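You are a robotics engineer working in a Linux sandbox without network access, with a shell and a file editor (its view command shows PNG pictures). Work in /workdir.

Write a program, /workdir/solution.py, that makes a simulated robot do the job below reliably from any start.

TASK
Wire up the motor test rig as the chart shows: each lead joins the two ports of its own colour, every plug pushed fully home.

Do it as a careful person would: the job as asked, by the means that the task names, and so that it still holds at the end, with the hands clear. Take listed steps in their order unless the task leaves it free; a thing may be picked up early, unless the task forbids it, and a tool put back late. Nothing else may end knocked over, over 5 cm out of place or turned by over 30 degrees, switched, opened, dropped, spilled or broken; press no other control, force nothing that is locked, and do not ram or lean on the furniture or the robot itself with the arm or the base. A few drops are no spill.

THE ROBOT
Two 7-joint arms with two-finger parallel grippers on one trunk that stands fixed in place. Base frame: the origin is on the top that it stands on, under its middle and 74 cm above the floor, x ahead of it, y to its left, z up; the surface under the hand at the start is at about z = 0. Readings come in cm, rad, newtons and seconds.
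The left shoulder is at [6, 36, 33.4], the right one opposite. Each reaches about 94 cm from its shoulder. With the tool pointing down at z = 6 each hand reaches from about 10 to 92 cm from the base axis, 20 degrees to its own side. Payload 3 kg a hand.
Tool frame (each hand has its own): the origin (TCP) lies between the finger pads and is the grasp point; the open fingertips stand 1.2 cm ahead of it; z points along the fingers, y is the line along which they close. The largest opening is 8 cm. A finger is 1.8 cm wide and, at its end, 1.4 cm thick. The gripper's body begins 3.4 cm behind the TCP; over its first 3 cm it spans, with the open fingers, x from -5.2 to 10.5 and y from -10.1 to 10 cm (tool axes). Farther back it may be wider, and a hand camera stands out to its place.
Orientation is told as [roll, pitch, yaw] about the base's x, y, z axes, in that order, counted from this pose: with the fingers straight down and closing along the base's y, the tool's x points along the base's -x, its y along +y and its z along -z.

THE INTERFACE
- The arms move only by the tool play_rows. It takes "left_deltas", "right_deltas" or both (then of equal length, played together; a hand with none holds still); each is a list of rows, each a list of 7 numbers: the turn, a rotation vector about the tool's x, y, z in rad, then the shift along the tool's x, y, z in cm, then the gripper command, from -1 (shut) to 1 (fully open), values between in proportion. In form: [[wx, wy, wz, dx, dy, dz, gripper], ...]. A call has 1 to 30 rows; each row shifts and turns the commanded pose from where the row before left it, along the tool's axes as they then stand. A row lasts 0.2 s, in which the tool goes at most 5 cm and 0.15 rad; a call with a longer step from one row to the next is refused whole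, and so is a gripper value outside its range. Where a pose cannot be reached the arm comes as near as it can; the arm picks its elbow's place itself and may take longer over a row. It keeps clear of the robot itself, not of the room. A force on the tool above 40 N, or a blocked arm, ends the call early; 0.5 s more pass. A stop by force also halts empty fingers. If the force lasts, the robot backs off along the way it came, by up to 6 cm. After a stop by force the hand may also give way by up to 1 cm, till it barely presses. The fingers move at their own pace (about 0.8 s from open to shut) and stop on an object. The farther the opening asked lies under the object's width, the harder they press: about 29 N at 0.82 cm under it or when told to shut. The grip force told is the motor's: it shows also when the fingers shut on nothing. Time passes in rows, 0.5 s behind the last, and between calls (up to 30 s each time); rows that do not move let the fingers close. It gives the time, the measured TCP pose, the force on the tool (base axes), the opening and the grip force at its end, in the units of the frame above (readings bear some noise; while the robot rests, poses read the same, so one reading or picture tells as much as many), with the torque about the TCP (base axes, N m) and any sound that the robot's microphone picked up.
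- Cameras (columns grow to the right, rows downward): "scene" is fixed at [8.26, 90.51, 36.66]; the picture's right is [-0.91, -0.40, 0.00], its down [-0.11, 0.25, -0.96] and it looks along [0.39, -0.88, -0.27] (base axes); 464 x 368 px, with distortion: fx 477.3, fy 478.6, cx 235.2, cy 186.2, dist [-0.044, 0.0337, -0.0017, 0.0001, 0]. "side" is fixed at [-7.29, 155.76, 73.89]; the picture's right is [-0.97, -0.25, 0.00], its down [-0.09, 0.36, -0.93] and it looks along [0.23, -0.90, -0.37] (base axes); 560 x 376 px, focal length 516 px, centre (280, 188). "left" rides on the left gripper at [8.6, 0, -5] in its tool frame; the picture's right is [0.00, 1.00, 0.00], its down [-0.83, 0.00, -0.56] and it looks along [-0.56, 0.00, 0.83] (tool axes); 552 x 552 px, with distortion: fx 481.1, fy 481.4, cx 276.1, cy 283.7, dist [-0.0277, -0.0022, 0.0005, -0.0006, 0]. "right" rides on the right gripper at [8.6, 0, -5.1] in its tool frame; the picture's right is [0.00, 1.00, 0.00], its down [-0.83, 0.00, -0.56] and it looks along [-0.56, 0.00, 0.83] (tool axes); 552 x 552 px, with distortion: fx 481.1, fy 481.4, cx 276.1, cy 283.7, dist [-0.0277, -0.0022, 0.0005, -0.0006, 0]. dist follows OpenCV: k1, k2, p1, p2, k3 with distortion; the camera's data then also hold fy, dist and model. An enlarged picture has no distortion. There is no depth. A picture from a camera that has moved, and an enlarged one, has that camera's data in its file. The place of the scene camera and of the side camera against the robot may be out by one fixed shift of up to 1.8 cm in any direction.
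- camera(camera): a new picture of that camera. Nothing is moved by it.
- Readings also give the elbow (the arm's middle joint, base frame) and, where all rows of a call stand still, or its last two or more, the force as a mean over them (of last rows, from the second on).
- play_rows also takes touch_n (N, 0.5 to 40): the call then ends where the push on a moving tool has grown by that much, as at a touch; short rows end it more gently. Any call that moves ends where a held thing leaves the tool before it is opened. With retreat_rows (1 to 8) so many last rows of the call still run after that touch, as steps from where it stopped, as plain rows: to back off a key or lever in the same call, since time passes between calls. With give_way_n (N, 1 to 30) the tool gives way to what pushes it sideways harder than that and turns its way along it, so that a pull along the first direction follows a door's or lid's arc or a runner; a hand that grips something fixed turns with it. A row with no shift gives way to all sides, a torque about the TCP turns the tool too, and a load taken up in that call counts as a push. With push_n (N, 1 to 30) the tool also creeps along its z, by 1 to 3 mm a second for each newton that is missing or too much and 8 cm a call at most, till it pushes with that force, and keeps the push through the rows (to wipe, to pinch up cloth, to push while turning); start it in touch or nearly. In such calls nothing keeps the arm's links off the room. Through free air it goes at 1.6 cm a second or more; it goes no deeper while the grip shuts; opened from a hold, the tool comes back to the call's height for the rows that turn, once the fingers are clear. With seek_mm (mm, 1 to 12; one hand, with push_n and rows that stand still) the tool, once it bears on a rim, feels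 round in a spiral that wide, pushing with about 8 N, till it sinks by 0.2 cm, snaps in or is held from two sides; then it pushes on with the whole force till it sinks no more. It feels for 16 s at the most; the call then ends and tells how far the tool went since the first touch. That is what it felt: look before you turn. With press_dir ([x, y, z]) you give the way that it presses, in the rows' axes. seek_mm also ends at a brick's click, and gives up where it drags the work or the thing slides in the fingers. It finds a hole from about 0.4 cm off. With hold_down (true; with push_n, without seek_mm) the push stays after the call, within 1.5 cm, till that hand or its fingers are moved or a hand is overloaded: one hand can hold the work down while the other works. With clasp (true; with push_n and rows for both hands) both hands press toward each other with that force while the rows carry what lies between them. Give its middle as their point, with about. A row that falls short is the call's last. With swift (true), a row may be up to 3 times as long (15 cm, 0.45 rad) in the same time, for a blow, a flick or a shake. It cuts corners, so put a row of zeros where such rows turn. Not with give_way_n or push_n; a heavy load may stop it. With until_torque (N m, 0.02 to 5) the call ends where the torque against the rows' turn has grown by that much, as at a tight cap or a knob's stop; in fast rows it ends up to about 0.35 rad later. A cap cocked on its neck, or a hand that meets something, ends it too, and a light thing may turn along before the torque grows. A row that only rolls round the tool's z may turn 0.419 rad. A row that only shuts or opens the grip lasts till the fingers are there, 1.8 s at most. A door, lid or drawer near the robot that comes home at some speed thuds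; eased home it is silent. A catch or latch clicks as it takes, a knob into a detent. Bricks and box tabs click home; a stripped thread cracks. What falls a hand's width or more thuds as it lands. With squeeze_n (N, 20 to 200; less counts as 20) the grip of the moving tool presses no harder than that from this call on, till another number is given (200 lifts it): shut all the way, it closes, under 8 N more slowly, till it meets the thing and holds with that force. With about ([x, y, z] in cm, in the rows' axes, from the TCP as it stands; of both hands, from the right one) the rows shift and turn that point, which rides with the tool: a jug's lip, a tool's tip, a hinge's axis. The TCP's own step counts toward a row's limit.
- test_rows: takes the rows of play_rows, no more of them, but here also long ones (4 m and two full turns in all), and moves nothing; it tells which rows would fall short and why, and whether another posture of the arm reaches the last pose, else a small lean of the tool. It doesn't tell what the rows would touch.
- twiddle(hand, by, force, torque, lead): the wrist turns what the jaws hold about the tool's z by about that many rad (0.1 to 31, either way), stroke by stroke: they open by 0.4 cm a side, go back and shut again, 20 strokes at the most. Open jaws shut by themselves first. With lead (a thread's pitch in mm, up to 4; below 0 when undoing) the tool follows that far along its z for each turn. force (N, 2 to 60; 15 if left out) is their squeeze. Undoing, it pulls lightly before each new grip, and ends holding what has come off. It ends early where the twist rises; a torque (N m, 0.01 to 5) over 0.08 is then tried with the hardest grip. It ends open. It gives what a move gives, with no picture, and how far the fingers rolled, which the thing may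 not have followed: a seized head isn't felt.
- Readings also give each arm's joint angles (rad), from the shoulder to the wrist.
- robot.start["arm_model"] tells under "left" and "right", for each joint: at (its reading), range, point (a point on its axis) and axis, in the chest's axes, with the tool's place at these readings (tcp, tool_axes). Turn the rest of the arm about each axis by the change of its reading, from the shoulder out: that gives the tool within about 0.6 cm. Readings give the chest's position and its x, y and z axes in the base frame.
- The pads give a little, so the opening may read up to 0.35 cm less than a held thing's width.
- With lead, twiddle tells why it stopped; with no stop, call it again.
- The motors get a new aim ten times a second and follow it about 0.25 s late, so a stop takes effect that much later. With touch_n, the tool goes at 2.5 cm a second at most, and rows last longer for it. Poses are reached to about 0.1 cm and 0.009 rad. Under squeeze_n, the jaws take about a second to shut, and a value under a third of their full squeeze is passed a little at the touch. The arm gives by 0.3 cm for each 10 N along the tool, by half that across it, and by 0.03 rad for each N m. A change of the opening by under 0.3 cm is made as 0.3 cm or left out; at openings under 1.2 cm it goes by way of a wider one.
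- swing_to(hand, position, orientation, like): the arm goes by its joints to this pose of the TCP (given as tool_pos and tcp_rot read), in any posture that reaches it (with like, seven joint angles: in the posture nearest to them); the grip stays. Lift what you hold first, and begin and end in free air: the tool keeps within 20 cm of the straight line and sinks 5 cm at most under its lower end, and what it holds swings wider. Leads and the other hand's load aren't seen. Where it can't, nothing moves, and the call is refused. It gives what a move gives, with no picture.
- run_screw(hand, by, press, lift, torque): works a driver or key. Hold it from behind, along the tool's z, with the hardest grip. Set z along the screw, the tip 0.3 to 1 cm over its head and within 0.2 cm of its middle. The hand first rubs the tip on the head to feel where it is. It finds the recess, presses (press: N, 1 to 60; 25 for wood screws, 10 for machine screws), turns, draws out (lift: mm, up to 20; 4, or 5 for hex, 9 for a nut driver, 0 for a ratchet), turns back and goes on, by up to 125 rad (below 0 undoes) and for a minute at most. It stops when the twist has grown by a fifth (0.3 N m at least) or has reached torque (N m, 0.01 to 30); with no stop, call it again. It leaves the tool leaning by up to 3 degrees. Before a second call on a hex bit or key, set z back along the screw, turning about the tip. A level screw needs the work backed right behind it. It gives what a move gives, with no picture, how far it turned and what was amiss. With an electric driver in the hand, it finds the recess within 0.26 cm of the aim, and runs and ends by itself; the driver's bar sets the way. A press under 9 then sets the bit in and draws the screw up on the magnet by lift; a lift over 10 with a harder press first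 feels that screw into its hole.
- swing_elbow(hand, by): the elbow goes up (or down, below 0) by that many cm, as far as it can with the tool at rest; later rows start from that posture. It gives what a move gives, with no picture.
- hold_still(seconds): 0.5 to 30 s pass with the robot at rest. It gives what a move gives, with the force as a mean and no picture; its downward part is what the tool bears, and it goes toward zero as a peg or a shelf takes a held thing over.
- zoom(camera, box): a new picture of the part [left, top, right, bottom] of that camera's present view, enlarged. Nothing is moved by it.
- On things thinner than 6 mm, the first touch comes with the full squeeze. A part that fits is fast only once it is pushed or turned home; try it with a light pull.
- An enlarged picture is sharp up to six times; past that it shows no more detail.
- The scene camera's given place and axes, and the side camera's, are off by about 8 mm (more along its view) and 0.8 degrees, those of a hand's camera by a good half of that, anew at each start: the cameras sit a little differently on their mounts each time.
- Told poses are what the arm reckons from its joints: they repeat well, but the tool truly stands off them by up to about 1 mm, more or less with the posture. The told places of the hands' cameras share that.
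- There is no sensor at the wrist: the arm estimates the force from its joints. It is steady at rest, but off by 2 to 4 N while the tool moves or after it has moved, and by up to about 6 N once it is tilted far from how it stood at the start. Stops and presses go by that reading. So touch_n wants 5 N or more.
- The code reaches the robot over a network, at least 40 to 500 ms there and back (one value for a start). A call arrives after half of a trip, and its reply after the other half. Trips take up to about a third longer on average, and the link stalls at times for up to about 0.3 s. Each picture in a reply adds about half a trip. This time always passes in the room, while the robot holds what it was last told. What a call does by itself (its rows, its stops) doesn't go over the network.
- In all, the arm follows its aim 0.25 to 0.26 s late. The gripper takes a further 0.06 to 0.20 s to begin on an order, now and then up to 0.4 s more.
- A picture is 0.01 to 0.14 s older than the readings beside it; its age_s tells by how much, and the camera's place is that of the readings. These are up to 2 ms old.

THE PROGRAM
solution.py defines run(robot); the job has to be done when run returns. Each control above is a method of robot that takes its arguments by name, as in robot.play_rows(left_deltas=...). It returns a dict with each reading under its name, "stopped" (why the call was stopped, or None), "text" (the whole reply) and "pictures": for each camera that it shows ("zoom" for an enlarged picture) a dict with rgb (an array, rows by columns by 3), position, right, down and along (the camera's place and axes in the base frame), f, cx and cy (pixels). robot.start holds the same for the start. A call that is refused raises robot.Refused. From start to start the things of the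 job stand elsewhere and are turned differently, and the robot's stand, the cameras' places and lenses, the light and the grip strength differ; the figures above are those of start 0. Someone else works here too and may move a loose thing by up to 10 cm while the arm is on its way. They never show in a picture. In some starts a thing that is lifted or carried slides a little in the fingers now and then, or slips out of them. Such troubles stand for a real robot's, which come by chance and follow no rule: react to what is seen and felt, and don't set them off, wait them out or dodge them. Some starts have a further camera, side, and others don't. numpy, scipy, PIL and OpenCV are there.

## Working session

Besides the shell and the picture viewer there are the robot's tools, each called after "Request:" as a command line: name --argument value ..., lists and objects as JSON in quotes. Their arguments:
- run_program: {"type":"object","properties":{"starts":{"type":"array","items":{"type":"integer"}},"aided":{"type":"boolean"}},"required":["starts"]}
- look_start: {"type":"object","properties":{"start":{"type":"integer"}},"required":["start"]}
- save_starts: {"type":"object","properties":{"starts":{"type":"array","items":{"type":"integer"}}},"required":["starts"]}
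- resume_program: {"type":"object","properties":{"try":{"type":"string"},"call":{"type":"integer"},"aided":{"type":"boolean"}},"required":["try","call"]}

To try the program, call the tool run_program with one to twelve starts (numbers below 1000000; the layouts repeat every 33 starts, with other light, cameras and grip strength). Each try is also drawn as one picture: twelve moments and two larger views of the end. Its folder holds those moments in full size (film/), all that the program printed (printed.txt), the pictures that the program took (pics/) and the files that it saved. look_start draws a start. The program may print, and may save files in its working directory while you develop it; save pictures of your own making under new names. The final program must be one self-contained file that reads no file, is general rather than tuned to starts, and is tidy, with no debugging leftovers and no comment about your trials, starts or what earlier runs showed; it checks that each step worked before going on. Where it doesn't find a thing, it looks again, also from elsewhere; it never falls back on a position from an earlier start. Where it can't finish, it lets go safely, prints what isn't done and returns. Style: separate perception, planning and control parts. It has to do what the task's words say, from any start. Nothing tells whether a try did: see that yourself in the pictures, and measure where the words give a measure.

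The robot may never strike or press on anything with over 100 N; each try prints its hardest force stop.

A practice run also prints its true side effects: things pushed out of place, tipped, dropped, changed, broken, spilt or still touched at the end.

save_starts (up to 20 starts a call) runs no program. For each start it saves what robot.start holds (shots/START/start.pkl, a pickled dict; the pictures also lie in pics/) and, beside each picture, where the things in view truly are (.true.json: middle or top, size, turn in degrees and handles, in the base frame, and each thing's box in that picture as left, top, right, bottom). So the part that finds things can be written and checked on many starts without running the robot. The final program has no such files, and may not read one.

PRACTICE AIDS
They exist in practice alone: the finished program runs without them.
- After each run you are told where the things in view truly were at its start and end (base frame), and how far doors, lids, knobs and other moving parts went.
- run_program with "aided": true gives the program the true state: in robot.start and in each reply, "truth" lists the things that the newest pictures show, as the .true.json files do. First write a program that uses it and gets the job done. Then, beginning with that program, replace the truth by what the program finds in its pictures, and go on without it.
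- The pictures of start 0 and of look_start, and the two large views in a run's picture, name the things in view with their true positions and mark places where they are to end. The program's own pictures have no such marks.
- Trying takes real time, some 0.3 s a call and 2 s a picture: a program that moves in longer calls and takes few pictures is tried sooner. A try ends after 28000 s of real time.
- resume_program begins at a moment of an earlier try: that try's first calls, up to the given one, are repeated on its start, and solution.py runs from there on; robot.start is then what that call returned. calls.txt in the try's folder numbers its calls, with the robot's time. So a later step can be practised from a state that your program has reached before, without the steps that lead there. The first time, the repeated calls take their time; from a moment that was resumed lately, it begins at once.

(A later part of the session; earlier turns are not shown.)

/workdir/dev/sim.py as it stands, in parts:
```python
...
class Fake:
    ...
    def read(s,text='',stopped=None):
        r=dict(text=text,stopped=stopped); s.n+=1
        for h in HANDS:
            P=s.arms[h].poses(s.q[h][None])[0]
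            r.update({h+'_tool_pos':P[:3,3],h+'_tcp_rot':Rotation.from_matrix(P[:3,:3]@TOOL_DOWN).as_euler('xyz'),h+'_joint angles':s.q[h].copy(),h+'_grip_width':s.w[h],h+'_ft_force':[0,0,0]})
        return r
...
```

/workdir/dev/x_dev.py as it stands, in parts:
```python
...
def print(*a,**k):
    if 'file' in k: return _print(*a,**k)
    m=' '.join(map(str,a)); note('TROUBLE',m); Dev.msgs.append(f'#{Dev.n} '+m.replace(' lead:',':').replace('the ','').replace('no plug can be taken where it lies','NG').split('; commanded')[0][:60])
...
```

```bash
cd /workdir; for x in 186:633:637 189:613:617 189:716:722 193:586:590 194:478:483; do IFS=: read r a b <<< $x; echo == $r; for n in $(seq $a $b); do grep -m1 "#$n t" runs/101_start$r/log.txt | sed 's/ F \[[^]]*\]//; s/{[^}]*}//' | cut -c1-125; done; done; python3 - <<'E'
import re,glob,numpy as np
np.set_printoptions(precision=2,suppress=True,linewidth=170)
out=[]
for f in sorted(glob.glob('/workdir/runs/101*/log.txt')):
    L=open(f).read().splitlines()
    for i,l in enumerate(L):
        if l.startswith('> hand_over'):
            h=int(l.split()[2]=='right'); P=[x for x in L[i-6:i] if x.lstrip().startswith('#') and ' play ' in x][-2:]
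            J=[[a for a in (np.fromstring(m,sep=' ') for m in re.findall(r'\[([-\d. ]+)\]',x)) if len(a)==7][h] for x in P]
            out.append((J[0][5],J[1][5],J[1][4],h,'REFUSED' in ''.join(L[i:i+3])))
out=np.array(out); print(len(out)); print(out[np.argsort(out[:,1])][:16])
E
```

```text
== 186
   #634 t1208 play l [19.29 12.43  2.97] [-8 12 99] w 2.05  [ 0.36  0.27  0.47  2.79 -2.52  0.2  -1.23] [-0.02 -0.8  -0.01  2
   #635 t1210 play l [19.49 12.11  1.71] [-8 12 99] w 2.05  [ 0.36  0.33  0.46  2.77 -2.54  0.23 -1.23] [-0.02 -0.8  -0.01  2
   #636 t1211 play l [19.49 12.11  1.7 ] [-8 12 99] w 0.99  [ 0.36  0.34  0.46  2.77 -2.54  0.23 -1.23] [-0.02 -0.8  -0.01  2
   #637 t1214 play l [22.4  14.87 13.45] [-8 12 99] w 0.99  [-0.22 -0.28  0.81  2.92 -2.09 -0.3  -1.81] [-0.02 -0.8  -0.01  2
== 189
   #614 t1145 play l [18.12 10.04  2.93] [ -8   1 -29] w 1.98  [ 0.64  0.38  0.64  2.68  2.13 -0.14 -1.41] [-0.02 -0.8  -0.01
   #615 t1147 play l [18.13  9.89  1.63] [ -8   0 -30] w 1.98  [ 0.83  0.39  0.46  2.66  2.15 -0.08 -1.42] [-0.02 -0.8  -0.01
   #616 t1148 play l [18.13  9.88  1.62] [ -7   0 -30] w 1.01  [ 0.87  0.38  0.42  2.66  2.17 -0.07 -1.43] [-0.02 -0.8  -0.01
   #617 t1150 play l [18.38 13.75  9.08] [ -8   0 -30] w 1.01  [-0.22  0.36  1.4   2.76  2.33 -0.34 -1.72] [-0.02 -0.8  -0.01
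== 189
   #716 t1311 swin l [47.95 19.07 16.62] [-22  14 133] w 3.53  [ 0.27 -0.02  0.04  2.66 -1.13  0.25 -2.52] [-0.02 -0.8  -0.01
   #717 t1313 swin l [31.6  20.32  6.54] [ 0 12 85] w 3.53  [ 0.17  0.3   0.02  2.62 -2.33 -0.29 -2.26] [-0.02 -0.8  -0.01  2
   #719 t1315 play l [31.41 19.52  2.88] [ 0 12 85] w 2.02  [-0.04  0.43  0.22  2.61 -2.25 -0.16 -2.38] [-0.02 -0.8  -0.01  2
   #720 t1317 play l [31.45 19.29  1.62] [ 0 13 85] w 2.02  [-0.13  0.49  0.31  2.59 -2.27 -0.11 -2.39] [-0.02 -0.8  -0.01  2
   #721 t1318 play l [31.45 19.29  1.62] [ 0 13 85] w 1.01  [-0.13  0.49  0.31  2.59 -2.27 -0.11 -2.39] [-0.02 -0.8  -0.01  2
   #722 t1320 play l [32.14 20.07  9.03] [ 0 13 85] w 1.01  [ 0.3   0.24 -0.09  2.59 -2.41 -0.37 -2.13] [-0.02 -0.8  -0.01  2
== 193
   #587 t1095 play l [25.32 10.43  3.48] [  0 -10 -75] w 1.98  [ 0.89  0.31  0.23  2.64  2.19 -0.04 -2.4 ] [-0.02 -0.8  -0.01
   #588 t1097 play l [25.44 10.14  2.14] [  0 -10 -75] w 1.98  [ 1.03  0.36  0.08  2.6   2.29  0.   -2.5 ] [-0.02 -0.8  -0.01
   #589 t1098 play l [25.41 10.23  2.1 ] [  0 -10 -75] w 1.06  [ 1.03  0.36  0.07  2.6   2.29  0.   -2.5 ] [-0.02 -0.8  -0.01
   #590 t1100 play l [25.32  8.5   9.21] [  0 -10 -75] w 1.03  [-0.01  0.36  1.16  2.62  2.09 -0.35 -2.34] [-0.02 -0.8  -0.01
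== 194
   #478 t840 swin l [25.81 29.56  4.25] [ 0  0 50] w 3.5  [ 0.38  0.23 -0.36  2.85 -2.31 -0.11 -3.08] [-0.02 -0.8  -0.01  2.5
   #479 t841 play l [25.75 29.67  2.63] [ 0  0 50] w 3.2  [ 0.16  0.28 -0.14  2.83 -2.33 -0.04 -3.05] [-0.02 -0.8  -0.01  2.5
   #480 t843 play l [25.85 29.61  1.29] [ 0  0 50] w 3.2  [ 0.01  0.34  0.02  2.8  -2.42  0.01 -2.98] [-0.02 -0.8  -0.01  2.5
   #481 t844 play l [25.84 29.61  1.27] [ 0  0 50] w 0.24  [ 0.    0.34  0.02  2.8  -2.42  0.01 -2.98] [-0.02 -0.8  -0.01  2.
   #482 t846 play l [25.81 29.6   9.25] [ 0  0 50] w 0.24  [ 1.27  0.13 -1.11  2.8  -2.74 -0.3  -2.49] [-0.02 -0.8  -0.01  2.
   #483 t848 play l [25.83 29.68 12.19] [ 0  0 50] w 0.24  [ 2.1   0.13 -1.91  2.8  -2.82 -0.41 -2.39] [-0.02 -0.8  -0.01  2.
148
[[-0.11 -0.37 -2.41  0.    1.  ]
 [ 0.   -0.35  2.09  0.    1.  ]
 [-0.07 -0.34  2.33  0.    1.  ]
 [ 0.23 -0.3  -2.09  0.    1.  ]
 [ 0.21  0.01  2.34  0.    0.  ]
 [ 0.08  0.11 -1.03  1.    0.  ]
 [ 0.09  0.12 -1.03  1.    0.  ]
 [ 0.13  0.13  1.29  1.    0.  ]
 [ 0.12  0.13  1.21  1.    0.  ]
 [-0.01  0.13 -0.58  1.    0.  ]
 [ 0.02  0.14 -0.69  1.    0.  ]
 [ 0.04  0.17 -0.61  1.    0.  ]
 [-0.04  0.18  0.46  0.    0.  ]
 [ 0.05  0.2  -0.54  1.    0.  ]
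 [ 0.27  0.2   1.77  1.    0.  ]
 [-0.01  0.21  0.56  0.    0.  ]]
```

```bash
cd /workdir; ls src; wc -l src/*; cat src/i_job.py
```

```text
a_geometry.py
b_things.py
c_vision.py
d1_rig.py
d2_colours.py
d3_plugs.py
e_arm.py
f_room.py
g_plans.py
h1_hands.py
h2_eyes.py
i_job.py
   132 src/a_geometry.py
    63 src/b_things.py
    81 src/c_vision.py
   113 src/d1_rig.py
   137 src/d2_colours.py
   298 src/d3_plugs.py
   129 src/e_arm.py
   222 src/f_room.py
   608 src/g_plans.py
   140 src/h1_hands.py
    39 src/h2_eyes.py
   686 src/i_job.py
  2648 total
# =============================================================================
# The job: its steps, their checks, and what to do where one fails
# =============================================================================

# The leans about the tool's axes, in degrees, through which a binding blade is rocked.
ROCKING = ((0, 4, 0), (0, -4, 0), (3, 0, 3), (-3, 0, -3), (0, 9, 0), (0, -9, 0), (-3, 0, 5), (3, 0, -5), (0, 0, 0))

# How far a plug may be off its hold (as in PlugShape.nudge) once it has been taken, carried, or pushed.
TAKEN, CARRIED, PUSHED = (0.15, 0.1, 0.2, 0.01, 0.08), (0.02, 0.1, 0.1, 0.01, 0.04), (0.08, 0.1, 0.35, 0.01, 0.15)

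BEVEL = 0.29            # how deep the bevel round a slot goes
OVER_CABLES = 6.0       # with the tool so high over a port, its pads do not get under the leads nearby

# The hands and the yaws, in degrees, with which the ports are looked at.
CHECKING_SIDES = (("left", -40), ("left", -100), ("left", 10), ("right", 50), ("right", 100), ("right", 145))


class Job:
    ROUNDS, ATTEMPTS = 8, 6

    def __init__(self, robot):
        self.hands, self.room, self.floor = Hands(robot), Room(), Floor()
        self.planner = Planner(robot.start, self.room, self.floor)
        self.arms = self.planner.arms
        self.eyes = Eyes(self.hands, self.arms)
        self.rigs = {}          # the rig's pose as each arm reckons it
        self.ports = {}         # colour: its two ports, the outer one first
        self.spots = {}         # colour: where its lead was last seen or left
        self.loads = {}         # hand: what it holds
        self.high = set()       # the ports whose plugs stood high at the last check
        self.pushes = np.zeros(PORT_COUNT, int)     # how often each port's plug was seated again

    def wire_up(self):
        for subject, step in (("rig", self.study_rig), ("bench", self.survey)):
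            if not any(self.attempt(subject, step) for _ in range(3)):
                return
        for _ in range(self.ROUNDS):
            self.wire_leads()
            if self.attempt("ports", self.check_ports, 0.3) and not self.undone():
                break

    def undone(self):
        """The colours of the leads that have not been seen with both plugs fully home."""
        return [colour for colour in COLOURS
                if not self.ports or not self.wired(colour) or self.high & set(self.ports[colour])]

    def wired(self, colour):
        return all(port in self.room.seated for port in self.ports[colour])

    def wire_leads(self):
        """Bring one plug after another home, always of the first lead that lacks one and has attempts left."""
        attempts = dict.fromkeys(COLOURS, self.ATTEMPTS)
        while due := [colour for colour in COLOURS if attempts[colour] and not self.wired(colour)]:
            attempts[due[0]] -= 1
            if not self.attempt(f"{due[0]} lead", self.connect, self.errand(due[0])) or self.hands.pops:
                self.attempt("ports", self.check_ports)

    def attempt(self, subject, step, *arguments):
        """Tells whether the step worked; if not, the hands are empty and back again."""
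        try:
            step(*arguments)
            return True
        except Trouble as trouble:
            print(f"{subject}: {trouble}")
            self.recover()
            return False

    def errand(self, colour):
        first, second = sorted(self.ports[colour], key=lambda port: port in self.room.seated)
        return self.planner.errand(PlugShape(colour), first, second if second in self.room.seated else None)

    def connect(self, errand):
        try:
            giver = self.pick_up(errand)
        except NoGrasp as trouble:
            self.rearrange(errand, trouble.plug)
            raise
        self.hand_over(giver, errand)
        self.plug_in(other(giver), errand)

    def rearrange(self, errand, plug):
        """Lay a lead whose plugs cannot be taken down anew; if need be, unplug its other end for that."""
        shape, picks = errand.shape, []
        if errand.anchor is None:
            picks, plug = self.planner.pinches(self.planner.on_lead(shape, plug)), None
        elif plug is not None:
            picks = self.planner.pinches(self.planner.at_plug(shape, plug))
        if shape.colour in self.spots:
            self.planner.note_mishap(self.spots[shape.colour])
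        if picks:
            self.pinch_up(errand, picks[0], plug)
            self.set_down(picks[0].hand)
            self.rest(picks[0].hand)
        elif errand.anchor is not None:
            back = self.planner.errand(shape, errand.anchor_port, None)
            self.plug_in(self.unplug(back), back)

    def recover(self):
        """Put down what is still held, and bring both hands back."""
        for hand in sorted(HANDS, key=lambda hand: hand in self.loads):
            for step in (self.set_down, self.let_go, self.rest, self.rest):
                try:
                    step(hand)
                except Trouble as trouble:
                    print(trouble)

    # --- moving ------------------------------------------------------------------------------------

    def go(self, hand, joints, load=None, roundabout=False):
        """Swing to the posture, planning anew where the arm leaves its way; tells whether it got there."""
        arm = self.arms[hand]
        if np.abs(self.hands.joints(hand) - joints).max() < 0.02:
            return True
        for _ in range(3):
            way = self.planner.route(hand, self.hands.state(), joints, load, roundabout)
            if way is None:
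                break
            if all(self.hands.swing(hand, arm, posture) for posture in way):
                return True
            if self.hands.is_at(hand, arm.poses(joints[None])[0]):
                return True
        return False

    def go_to_any(self, hand, poses, dislike=0.0):
        joints, _, cost = self.planner.approaches(hand, np.array(poses), self.hands.width(hand),
                                                  near=self.hands.joints(hand))
        cost = cost + dislike
        cost[~self.planner.clear_of_partner(hand, joints, 8, self.hands.joints(other(hand)))] = np.inf
        return any(self.go(hand, joints[i]) for i in np.argsort(cost)[:3] if np.isfinite(cost[i]))

    def rest(self, hand):
        """Bring the arm back; where it finds no way, it first draws the hand back."""
        for _ in range(4):
            if self.go(hand, self.planner.rests[hand], roundabout=True):
                return
            self.hands.touch(hand, self.planner.retreat(hand, self.hands.state()), 12, 0.5)
        raise Trouble(f"the {hand} arm found no way back")

    def look_at(self, hand, point, distance):
        ways = np.array(list(itertools.product((0, -40, 40, -80, 80), (0, -14, 12)))) * DEG
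        poses = [viewing_pose(point, distance, yaw, STRAIGHT_DOWN + lean) for yaw, lean in ways]
        return self.go_to_any(hand, poses, np.abs(ways) @ (0.3, 4))

    # --- getting to know the bench -----------------------------------------------------------------

    def study_rig(self):
        for hand in HANDS:
            pose = self.hands.pose(hand)
            self.hands.slide(hand, shifted(pose, max(36 - pose[2, 3], 0.1) * UP), 4)
        self.rest("right")
        for place in ((35, 3, 0), (25, 12, 0), (40, 18, 0), (35, -12, 0), (20, -5, 0)):
            if self.look_at("left", np.array(place), 44):
                self.room.rig = find_rig(self.eyes.view("left"))
                if self.room.rig is not None:
                    break
        else:
            raise Trouble("the rig was not found")
        for hand in HANDS:
            self.study_camera(hand)
            self.rest(hand)
        if not self.ports:
            raise Trouble("the ports' colours were not made out")

    def study_camera(self, hand):
        """See the ports from several sides, to learn the camera's mount and colours and the rig's pose."""
        middle, side, views = apply(self.room.rig, (-3.5, 3, 2.6)), self.arms[hand].side, []
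        for distance, yaw, pitch in ((38, 0, 34), (27, 0, 5), (27, 50, 5), (27, 95, 0), (27, 95, 28), (27, 140, 30)):
            poses = [viewing_pose(middle, distance + more, -side * yaw * DEG, pitch * DEG) for more in (0, 6)]
            if self.go_to_any(hand, poses, (0, 1)):
                views.append(self.eyes.view(hand))
        self.eyes.mounts[hand], self.rigs[hand] = calibrate(views, self.room.rig)
        self.room.rig = self.rigs[hand]
        self.eyes.palettes[hand] = Palette(views[0], self.room.rig)
        self.ports = self.ports or pair_ports(views, self.eyes.palettes[hand], self.room.rig)
        self.room.pairs = list(self.ports.values())

    def survey(self):
        """Look the whole bench over for the chart and the loose leads."""
        views = []
        for hand in HANDS:
            for x, y in ((15, 19), (40, 22)):
                if self.look_at(hand, np.array([x, self.arms[hand].side * y, 0]), 46):
                    views.append(self.eyes.view(hand))
                    self.floor.take_in(views[-1], self.room)
            self.rest(hand)
        if self.room.chart is None:
            self.room.chart = find_chart(self.floor)
        for colour in COLOURS:
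            shape = PlugShape(colour)
            if not any(port in self.room.seated for port in self.ports[colour]):
                found = distinct([plug for view in views for plug in find_plugs(view, shape, self.room)], shape)
                places = [shape.centre(plug) for _, plug in found[:1]] + [p for p, _ in self.floor.strands(colour)]
                self.spots.update({colour: place for place in places[:1]})

    def watch_ports(self, weight):
        """Look at the ports from one side after another, till it is plain what each of them holds."""
        watches = [PortWatch(port, PlugShape(colour)) for colour, ports in self.ports.items() for port in ports]
        for hand, yaw in CHECKING_SIDES:
            doubtful = [watch for watch in watches if not watch.is_plain(weight)]
            if doubtful:
                self.rest(other(hand))
                self.hands.fingers(hand, 8)
                middle = np.mean([self.room.port(watch.port) for watch in doubtful], 0)
                poses = [viewing_pose(middle, far, yaw * DEG, pitch * DEG) for far in (30, 36) for pitch in (-7, 2)]
                for watch in doubtful if self.go_to_any(hand, poses, np.arange(4)) else ():
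                    watch.take_in(self.eyes.port_view(hand, self.room.port(watch.port)), self.rigs[hand])
        for hand in HANDS:
            self.rest(hand)
        return [watch for watch in watches if watch.views]

    def check_ports(self, weight=0.06):
        """Note which ports hold a plug, and see to the plugs that are not fully home."""
        self.hands.pops, self.high = 0, set()
        watches = self.watch_ports(weight)
        for watch in watches:
            if not watch.is_empty():
                self.room.seated.setdefault(watch.port, np.zeros(3))
            elif watch.port in self.room.seated:
                print(f"{watch.shape.colour} lead: a plug is out of its port again")
                self.spots[watch.shape.colour] = self.room.port(watch.port) + 4 * self.room.seated.pop(watch.port)
        for watch in watches:
            if not watch.is_empty() and not watch.is_plain(weight) and (rise := watch.rise()) > watch.slack:
                print(f"{watch.shape.colour} lead: a plug stands {rise:.2f} cm high")
                self.high.add(watch.port)
                self.attempt(f"{watch.shape.colour} lead", self.seat_again, watch.shape, watch.port, rise)

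    # --- taking a lead up --------------------------------------------------------------------------

    def look_for(self, errand):
        """Look for the lead's loose plugs from one place after another. Each time that there seem to be
        some, gives the hand that sees them and each (score, pose)."""
        shape = errand.shape
        for attempt in range(3):
            if attempt == 2 and errand.anchor is None or shape.colour not in self.spots:
                self.survey()
            spot = self.spots.get(shape.colour, self.room.port(errand.port))
            if errand.anchor is not None and attempt:
                spot = errand.anchor + (3 - 2 * attempt) * 5 * np.cross(UP, unit(spot - errand.anchor))
            hand = "left" if spot[1] > 0 else "right"
            self.rest(other(hand))
            self.hands.fingers(hand, 8)
            if self.look_at(hand, spot * (1, 1, 0), 34 + 5 * attempt):
                view = self.eyes.view(hand)
                self.floor.take_in(view, self.room)
                found = [(score, plug) for score, plug in find_plugs(view, shape, self.room)
                         if errand.anchor is None or length(plug[:3, 3] - errand.anchor) < CABLE_LENGTH + 3]
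                if found:
                    yield hand, found[:2]

    def look_from_side(self, hand, shape, plug):
        """A close view of a lying plug from its side, in a list that is empty if there is no way to one."""
        middle, yaw = shape.centre(plug), np.arctan2(plug[1, 2], plug[0, 2])
        ways = np.array(list(itertools.product((-90, 90), (0, -25, 25, -50, 50), (0, 10), (26, 33))))
        poses = np.array([viewing_pose(middle, far, yaw + (side + off) * DEG, pitch * DEG)
                          for side, off, pitch, far in ways])
        rays = middle + np.arange(2, 14, 2)[:, None, None] * unit((poses @ CAMERA)[:, :3, 3] - middle)
        hidden = 5 * (self.room.distance(rays).min(0) < 0.5) + (self.room.loop_distance(rays).min(0) < 0)
        found = self.go_to_any(hand, poses, np.abs(ways) @ (0, 0.03, 0.08, 0.08) + hidden)
        return [self.eyes.close_view(hand, middle + UP, 10)] if found else []

    def loose_plugs(self, errand):
        """The lead's loose plugs that a closer look confirms, the handiest first, each with its views."""
        shape, confirmed = errand.shape, False
        for hand, found in self.look_for(errand):
            found = ranked((min((pick.cost for pick in self.planner.picks(shape, plug)), default=50) - 5 * score,
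                            plug, self.eyes.close_view(hand, shape.centre(plug), 10)) for score, plug in found)
            for _, plug, above in found:
                views = [above] + self.look_from_side(hand, shape, plug)
                plug, fit = locate_resting_plug(views, shape, plug, self.room)
                if fit > 0.58:
                    confirmed = True
                    yield plug, views
< truncated lines 299-433 >
...d = grip @ turn("z", -meeting.roll if shape.keyed else 0)
        self.loads = {taker: Load(shape, hold, load.anchor, meeting.curl, meeting.outlet)}
        away = backed(self.hands.pose(giver), HOVER)
        for opening in PICK_OPENING + np.array((1, 2.5)):
            self.hands.fingers(giver, opening)
            if not self.hands.touch(giver, away, 10, 0.5):
                break
        self.rest(giver)
        self.measure_hold(taker)

    def measure_hold(self, hand, spread=TAKEN, least_fit=0.25):
        """See how the plug sits in the fingers; tells how far the camera has it beside their middle."""
        load, shape = self.loads[hand], self.loads[hand].shape
        view = self.eyes.grip_view(hand, hand, shape.points(load.hold, 1.8)[0], 5)
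        hold, fit = track_plug(view, 0.03, PlugShape(shape.colour, load.hold), load.hold, spread)
        if shape.keyed:
            blade, blade_fit = track_blade([view], shape, hold)
            hold, fit = (blade, blade_fit) if blade_fit > 0.6 else (hold, fit)
        hold = hold if fit > 0.4 else load.hold
        if fit < least_fit or hold[2, 2] < np.cos(20 * DEG):
            raise Trouble("the plug sits badly in the fingers")
        load.hold = centred(hold)
        return hold[1, 3]

    # --- plugging in and putting down --------------------------------------------------------------

    def plug_in(self, hand, errand):
        shape, load, self.room.rig = errand.shape, self.loads[hand], self.rigs[hand]
        ways = self.planner.insertions(hand, errand, load.hold, (0, np.pi) if shape.keyed else ROLLS,
                                       self.hands.joints(hand), load.curl)
        way = self.lay_down(hand, errand, ways) if load.anchor is None else self.go_over_port(hand, ways)
        self.push_home(hand, errand, way.roll)
        self.leave_plug(hand, errand)

    def push_home(self, hand, errand, roll, skipped=0):
        if errand.shape.keyed:
            self.push_blade_home(hand, errand, roll)
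        else:
            self.push_pin_home(hand, errand, roll, skipped)

    def leave_plug(self, hand, errand):
        """Press a plug that has snapped in right down, and let go of it."""
        load, watch = self.loads.pop(hand), PortWatch(errand.port, errand.shape)
        port = self.room.port(errand.port)
        self.room.seated.pop(errand.port, None)
        cramped = self.planner.finger_clearance(self.hands.pose(hand), 1.1) < 0.3
        self.room.seated[errand.port] = BEARINGS[bearing_of(self.hands.pose(hand)[:3, :3] @ load.curl)]
        if cramped:     # the fingertips may have come down on the rig
            self.hands.relax(hand)
            self.regrip(hand, shifted(self.hands.pose(hand), 0.35 * UP))
        self.hands.ease_in(hand, 20)
        self.hands.relax(hand)
        self.loosen(hand)
        watch.take_in(self.eyes.port_view(hand, port), self.room.rig)
        self.hands.shift(hand, max(port[2] + OVER_CABLES - self.hands.pose(hand)[2, 3], 0.1) * UP)
        self.withdraw(hand, load.outlet)
        self.rest(hand)
        if watch.is_amiss():
            raise Trouble("the plug does not look home")

    def seat_again(self, shape, port, rise):
        """Push on a plug that stands high. If that was in vain, a cable may lie under it: then it is put in anew."""
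        self.pushes[port] += 1
        if self.pushes[port] > 7:
            raise Trouble("it does not go further in")
        partner, = set(self.ports[shape.colour]) - {port}
        errand = self.planner.errand(shape, port, partner if partner in self.room.seated else None)
        hand = self.grasp_standing(errand, rise)
        if self.pushes[port] % 2:
            self.hands.ease_in(hand, 24)
        else:
            self.draw_out(hand, port)
            axes = inverse(seated_pose(self.room.rig, port, shape)) @ self.hands.pose(hand) @ self.loads[hand].hold
            self.push_home(hand, errand, np.arctan2(axes[1, 0], axes[0, 0]), self.pushes[port] - 1)
        self.leave_plug(hand, errand)

    def go_over_port(self, hand, ways):
        """Go to the first of the insertions to which there is a way, and give it."""
        for way in ways[:4]:
            if self.go(hand, way.hover, self.loads[hand]):
                return way
        raise Trouble("there is no way to the port")

    def lay_down(self, hand, errand, ways):
        """Go to the port so that the lead's other plug comes to lie beside the rig; gives the insertion."""
        load = self.loads[hand]
        for first, poses, way in itertools.islice(self.planner.lay_downs(hand, errand, ways, load.curl), 4):
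            if self.go(hand, first, load):
                out = unit((poses[0] - way.pose)[:3, 3] * (1, 1, 0))
                self.hands.trace(hand, poses[1:], 1.2)
                self.planner.note_laying(errand.port, out)
                self.spots[load.shape.colour] = self.room.port(errand.port) + 12 * out
                return way
        raise Trouble("there is no way to lay the lead down")

    def push_pin_home(self, hand, errand, roll, skipped):
        """Line the pin up with its hole, feel for that, and push till the plug snaps in.
        So many of the ways in are skipped, as they have been tried before."""
        load, shape, port = self.loads[hand], errand.shape, self.room.port(errand.port)
        seat = seated_pose(self.room.rig, errand.port, shape) @ turn("z", roll)
        favoured = unit((self.spots[shape.colour] - port if load.anchor is None else port - load.anchor) * (1, 1, 0))
        entries = self.planner.entries(errand, load, seat @ inverse(load.hold), favoured)
        for tried, shifts in enumerate(itertools.islice(entries, skipped, skipped + 4)):
            self.hands.slide(hand, shifted(seat @ inverse(load.hold), (shape.pin + 2.5) * UP), 1.0)
            aside = self.measure_hold(hand, PUSHED, 0.66) if tried else self.measure_hold(hand, CARRIED)
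            tool = shifted(seat, self.disc_offset(hand, port)) @ inverse(shifted(load.hold, (0, aside, 0)))
            self.hands.trace(hand, [shifted(tool, by) for by in shifts], 0.6)
            snapped = self.hands.press(hand, 10, seek_mm=4)
            *astray, height = (self.hands.pose(hand) - tool)[:3, 3]
            if -0.2 < height < shape.pin - 0.25 and length(np.array(astray)) < 0.45:
                if snapped or self.twist_home(hand) or self.grip_anew(hand, seat) and self.twist_home(hand):
                    return
            self.hands.relax(hand)
        self.hands.shift(hand, 3 * UP)
        raise Trouble("the plug did not snap in")

    def disc_offset(self, hand, place):
        """By how much the hand's camera has a port off its place; nothing, where it is not clearly seen."""
        offset = locate_discs(self.eyes.close_view(hand, place, 5), place[None], 0.2)[0] - place
        return offset if length(offset) < 0.3 else np.zeros(3)

    def twist_home(self, hand):
        """Push on a pin that has entered its hole, twisting it to and fro if it binds; tells whether it snapped in."""
        if self.hands.ease_in(hand, 24):
            return True
        tip = self.loads[hand].hold[:3, 3]
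        spins = self.planner.twisting(hand, self.hands.joints(hand), self.hands.pose(hand), tip)
        return any(not self.hands.reading["stopped"] and self.hands.rock(hand, 25, spins, tip) for _ in range(2))

    def grip_anew(self, hand, seat):
        """Take a plug that has slid in the fingers straight again; tells whether it stood in its hole for that."""
        load = self.loads[hand]
        self.hands.relax(hand)
        if not self.hands.is_caught(hand):
            return False
        load.hold = make_pose(load.hold[2, 3] * UP)
        home = seat @ inverse(load.hold)
        rise = max((self.hands.pose(hand) - home)[2, 3], 0.3, 0.45 - self.planner.finger_clearance(home, 1.1))
        self.regrip(hand, shifted(home, rise * UP))
        return True

    def regrip(self, hand, pose):
        self.hands.fingers(hand, RELEASE_OPENING)
        self.hands.slide(hand, pose, 0.3)
        self.hands.fingers(hand, 0)

    def push_blade_home(self, hand, errand, roll):
        """Line the blade up with its slot, tap about for that, and push till the plug snaps in."""
        for _ in range(4):
            mouth = self.line_up_blade(hand, errand, roll)
            if self.tap_for_slot(hand, mouth) and self.rock_home(hand):
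                return
            self.hands.relax(hand)
            self.hands.shift(hand, 3.5 * UP)
            self.measure_hold(hand, PUSHED)
        raise Trouble("the plug did not snap in")

    def line_up_blade(self, hand, errand, roll):
        """Measure the blade in the fingers against several backgrounds, and the port from close by.
        Gives the plug's pose with its tip in the slot's mouth."""
        load, shape, views = self.loads[hand], errand.shape, []
        mouth = shifted(seated_pose(self.room.rig, errand.port, shape), shape.pin * UP)
        for height in (7.5, 5, 2.5):
            self.hands.slide(hand, shifted(mouth @ turn("z", roll) @ inverse(load.hold), height * UP))
            views.append(self.eyes.grip_view(hand, hand, load.hold[:3, 3], 4))
        hold, fit = track_blade(views, shape, load.hold)
        load.hold = hold if fit > 0.58 else load.hold
        self.hands.shift(hand, 1.5 * UP)
        ways = [way for half in (0, np.pi)
                for way in self.planner.insertions(hand, errand, load.hold, [roll + half], self.hands.joints(hand))]
        mouth = mouth @ turn("z", self.go_over_port(hand, ways).roll)
        self.hands.slide(hand, shifted(mouth @ inverse(load.hold), 2.5 * UP))
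        return shifted(mouth, self.disc_offset(hand, mouth[:3, 3]))

    def tap(self, hand, plug):
        """Set the held plug down lightly at this pose; gives where it came to rest."""
        load, now = self.loads[hand], self.hands.pose(hand)
        goal = plug @ inverse(load.hold)
        self.hands.trace(hand, [shifted(now, ((goal - now)[2, 3] + 0.5) * UP), shifted(goal, 0.5 * UP),
                                shifted(goal, 0.3 * UP)], 0.7)
        self.hands.touch(hand, shifted(goal, -0.9 * UP), 7, 0.08)
        return self.hands.pose(hand) @ load.hold

    def tap_for_slot(self, hand, mouth):
        """Tap till the blade sinks into the slot; tells whether it did.

        The picture leaves the tip's place open along the line of sight, which a tap beside the slot settles."""
        load, search = self.loads[hand], SlotSearch(mouth)
        tip = self.tap(hand, shifted(mouth @ make_pose((0, 0.6, 0)), 0.3 * UP))[:3, 3]
        sight = tip - (self.hands.pose(hand) @ CAMERA)[:3, 3]
        load.hold = shifted(load.hold, (mouth[2, 3] - tip[2]) * sight / sight[2] @ self.hands.pose(hand)[:3, :3])
        for _ in range(9):
            plug = self.tap(hand, search.best())
            depth = (mouth - plug)[2, 3]
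            if depth > BEVEL or depth > 0.09 and self.twist_into_slot(hand, mouth):
                return True
            search.rule_out(plug)
        return False

    def twist_into_slot(self, hand, mouth):
        """Twist a blade that bears on the slot's bevel, each way as long as it sinks; tells whether it got past."""
        hold, steps = self.loads[hand].hold, 0
        self.hands.press(hand, 8)
        for way in (1, -1, 1):
            deepest = depth = (mouth - self.hands.pose(hand) @ hold)[2, 3]
            while way * steps < 4 and depth > deepest - 0.025:
                if self.hands.heard("snap") or depth > BEVEL + 0.07:
                    return True
                self.hands.rock(hand, 8, [way * 1.3 * DEG * hold[:3, 2]] * 3, hold[:3, 3])
                depth, steps = (mouth - self.hands.pose(hand) @ hold)[2, 3], steps + way
                deepest = max(deepest, depth)
        return depth > BEVEL - 0.05

    def rock_home(self, hand):
        """Push on a blade that has entered its slot, rocking it where it binds; tells whether it snapped in."""
        tip, leaning = self.loads[hand].hold[:3, 3], np.zeros(3)
        snapped = self.hands.heard("snap") or self.hands.ease_in(hand, 24)
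        for lean in np.array(ROCKING) * DEG:
            if snapped:
                break
            snapped, leaning = self.hands.rock(hand, 24, [(lean - leaning) / 5] * 5, tip), lean
        return snapped or self.hands.press(hand, 30, seek_mm=1)

    def set_down(self, hand):
        """Lay what the hand holds on a bare part of the table, and let go of it there."""
        load = self.loads.pop(hand, None)
        if load is None:
            return
        self.spots[load.shape.colour] = self.hands.pose(hand)[:3, 3]
        if self.hands.width(hand) > 0.12:
            self.take_up(hand, load)
            del self.loads[hand]
            for first, poses in itertools.islice(self.planner.set_downs(hand, self.hands.joints(hand), load), 4):
                if self.go(hand, first, load):
                    self.spots[load.shape.colour] = (0.3 * poses[0] + 0.7 * poses[-1])[:3, 3]
                    self.hands.trace(hand, poses[1:-1], 1.2)
                    self.hands.touch(hand, poses[-1], 8, 0.4)
                    break
            else:
                pose = self.hands.pose(hand)
                self.hands.touch(hand, shifted(pose, -self.planner.headroom(pose, load) * UP), 8, 1.0)
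            self.let_go(hand, load.outlet)

    def let_go(self, hand, outlet=0):
        """Open the fingers a little, and draw them off the plug and its cable."""
        if self.hands.opening[hand] > 5 or np.abs(self.hands.joints(hand) - self.planner.rests[hand]).max() < 0.1:
            return
        self.loosen(hand)
        self.withdraw(hand, outlet)

    def loosen(self, hand):
        self.hands.fingers(hand, max(self.hands.opening[hand], RELEASE_OPENING))
        self.hands.back(hand, 2.2)

    def withdraw(self, hand, outlet):
        """Rise from between the cables; where one hangs on a finger, go back and try another way."""
        start, taken = self.hands.pose(hand), None
        for opening, step, rise in self.planner.withdrawals(hand, self.hands.joints(hand), start, outlet):
            if taken is not None:
                self.hands.trace(hand, [taken[0], start], 1.1, exact=False)
            self.hands.fingers(hand, opening)
            taken = rise
            if not (self.hands.play(hand, np.vstack([step, rise[:2]]), touch_n=12)
                    or self.hands.play(hand, rise[2:], touch_n=5)):
                break
        else:
            self.hands.play(hand, straight(self.hands.pose(hand), taken[-1], 0.3))
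        self.hands.fingers(hand, 6)


def centred(hold):
    """The hold once the fingers have pressed the plug into their middle plane."""
    along = hold[:3, 2]
    return shifted(tilted(hold, np.cross(along, unit(along * (1, 0, 1)))), (0, -hold[1, 3], 0))


def run(robot):
    job = Job(robot)
    job.wire_up()
    print(f"Leads not done: {', '.join(job.undone())}." if job.undone() else "All leads are wired.")
```

```bash
cd /workdir; sed -n 295,436p src/i_job.py
```

```text
            plug, (fit,) = fit_plug([near], [1e-3], shape, plug, (0.03, 0.3, 0.2, 0.1, 0.02))
            if fit < 0.4:
                raise Trouble("the plug is not where it was seen")
            for play in (0.06, -0.1):
                pose = self.planner.front_grasp(shape, plug, *pick.way, play)
                if pose is not None:
                    break
            else:
                raise Trouble("there is no room for the fingers")
            self.grasp(pick.hand, pose, PICK_OPENING, (0.8, 1.35))
        hold = centred(inverse(self.hands.pose(pick.hand)) @ plug @ roll)
        self.take_up(pick.hand, Load(shape, hold, errand.anchor, curl @ pose[:3, :3]))
        return pick.hand

    def pinch_up(self, errand, pick, plug):
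        """Take a lead by any part of it, or close to the plug if that is given."""
        with self.planner.venture(pick.pose[:3, 3]):
            self.hover(pick)
            self.grasp(pick.hand, pick.pose, PINCH_OPENING, (0.15, 1.6))
        hold = make_pose((0, 0, 0.9)) @ turn("y", 90 * DEG) if plug is None else centred(inverse(pick.pose) @ plug)
        self.take_up(pick.hand, Load(errand.shape, hold, errand.anchor))

    def unplug(self, errand):
        """Draw a plug out of the errand's port; tells with which hand."""
        hand = self.grasp_standing(errand)
        self.draw_out(hand, errand.port)
        toward = 0.8 * (self.spots[errand.shape.colour] - self.room.port(errand.port)) * (1, 1, 0)
        self.take_up(hand, self.loads[hand], toward)
        return hand

    def grasp_standing(self, errand, rise=0.0):
        """Take hold of the plug in the errand's port, so that its cable runs out between the fingers;
        tells with which hand."""
        for _, hand, grip, way in self.planner.standing_grasps(errand.shape, errand.port)[:4]:
            self.rest(other(hand))
            self.hands.fingers(hand, RELEASE_OPENING + 1)
            if self.go(hand, way.hover):
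                break
        else:
            raise Trouble("there is no way to the plug in its port")
        self.room.rig = self.rigs[hand]
        plug = shifted(seated_pose(self.room.rig, errand.port, errand.shape), rise * UP)
        pose = plug @ turn("z", way.roll) @ inverse(grip)
        self.planner.note_grip(errand.port, pose[:3, 1])
        self.grasp(hand, pose, RELEASE_OPENING, (0.8, 1.35), 2.3)
        curl = self.room.seated[errand.port] @ pose[:3, :3]
        hold = inverse(pose) @ plug if errand.shape.keyed else grip
        self.loads[hand] = Load(errand.shape, hold, errand.anchor, curl, np.sign(curl[0]))
        return hand

    def draw_out(self, hand, port):
        del self.room.seated[port]
        self.hands.shift(hand, 2.5 * UP, 0.25)
        self.hands.pops = 0

    def hover(self, pick):
        self.rest(other(pick.hand))
        self.hands.fingers(pick.hand, PICK_OPENING + 1.5)
        if not self.go(pick.hand, pick.hover):
            raise Trouble("there is no way to the lead")

    def grasp(self, hand, pose, opening, widths, slow=1.4):
        """Come in along the fingers and shut them; what they hold has to be as wide as expected."""
        self.hands.opening[hand] = opening
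        self.hands.slide(hand, backed(pose, slow), 1.2)
        self.hands.touch(hand, pose, 12, 0.25)
        if length((self.hands.pose(hand) - pose)[:3, 3]) > 0.4:
            raise Trouble("something is in the fingers' way")
        self.hands.fingers(hand, 0)
        if self.hands.reading["stopped"]:
            self.hands.back(hand, 0.08)
            self.hands.fingers(hand, 0)
        if not widths[0] < self.hands.width(hand) < widths[1]:
            raise Trouble("the grasp missed")

    def take_up(self, hand, load, toward=np.zeros(3)):
        self.loads[hand] = load
        self.floor.forget(load.shape.colour)
        pose = self.hands.pose(hand)
        _, top, _ = self.planner.lift(hand, self.hands.joints(hand), pose, load, toward)
        rise = min(top[2, 3] - pose[2, 3], 3)
        self.hands.trace(hand, [shifted(pose, rise * UP), top], 1.5, exact=False)

    # --- passing a plug on -------------------------------------------------------------------------

    def meet(self, giver, errand, grip, insertions):
        """Bring the hands together; gives the meeting."""
        taker, load = other(giver), self.loads[giver]
        self.rest(taker)
        for meeting in self.planner.meetings(giver, self.hands.joints(giver), load, errand, grip, insertions)[:6]:
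            if self.planner.can_leave(giver, meeting) and self.go(giver, meeting.giving, load):
                self.hands.fingers(taker, TAKE_OPENING)
                if self.go(taker, meeting.hover):
                    return meeting
        raise Trouble("the hands cannot meet")

    def hand_over(self, giver, errand):
        """Pass the plug to the other hand, which takes it from behind, pointing along the fingers."""
        shape, taker, load = errand.shape, other(giver), self.loads[giver]
        grip, insertions = self.planner.takers_grip(taker, errand)
        for _ in range(2):
            meeting = self.meet(giver, errand, grip, insertions)
            view = self.eyes.grip_view(taker, giver, shape.centre(load.hold), 7)
            seen, fit = track_plug(view, 0.1, shape, load.hold, (0.2, 0.02, 0.15, 0.02, 0.15))
            seen, giving = seen if fit > 0.5 else load.hold, self.hands.pose(giver)
            pose = giving @ seen @ turn("z", meeting.roll) @ inverse(grip)
            if seen[:3, 2] @ load.hold[:3, 2] > np.cos(10 * DEG) or self.planner.can_take(giving, pose):
                break
            load.hold = centred(seen)
        else:
            raise Trouble("the plug swivels in the fingers")
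        self.grasp(taker, pose, TAKE_OPENING, (0.8, 1.35))
        hold = grip @ turn("z", -meeting.roll if shape.keyed else 0)
        self.loads = {taker: Load(shape, hold, load.anchor, meeting.curl, meeting.outlet)}
        away = backed(self.hands.pose(giver), HOVER)
        for opening in PICK_OPENING + np.array((1, 2.5)):
            self.hands.fingers(giver, opening)
            if not self.hands.touch(giver, away, 10, 0.5):
                break
        self.rest(giver)
        self.measure_hold(taker)

    def measure_hold(self, hand, spread=TAKEN, least_fit=0.25):
        """See how the plug sits in the fingers; tells how far the camera has it beside their middle."""
        load, shape = self.loads[hand], self.loads[hand].shape
        view = self.eyes.grip_view(hand, hand, shape.points(load.hold, 1.8)[0], 5)
        hold, fit = track_plug(view, 0.03, PlugShape(shape.colour, load.hold), load.hold, spread)
        if shape.keyed:
            blade, blade_fit = track_blade([view], shape, hold)
            hold, fit = (blade, blade_fit) if blade_fit > 0.6 else (hold, fit)
        hold = hold if fit > 0.4 else load.hold
        if fit < least_fit or hold[2, 2] < np.cos(20 * DEG):
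            raise Trouble("the plug sits badly in the fingers")
        load.hold = centred(hold)
        return hold[1, 3]

    # --- plugging in and putting down --------------------------------------------------------------

    def plug_in(self, hand, errand):
        shape, load, self.room.rig = errand.shape, self.loads[hand], self.rigs[hand]
        ways = self.planner.insertions(hand, errand, load.hold, (0, np.pi) if shape.keyed else ROLLS,
                                       self.hands.joints(hand), load.curl)
```

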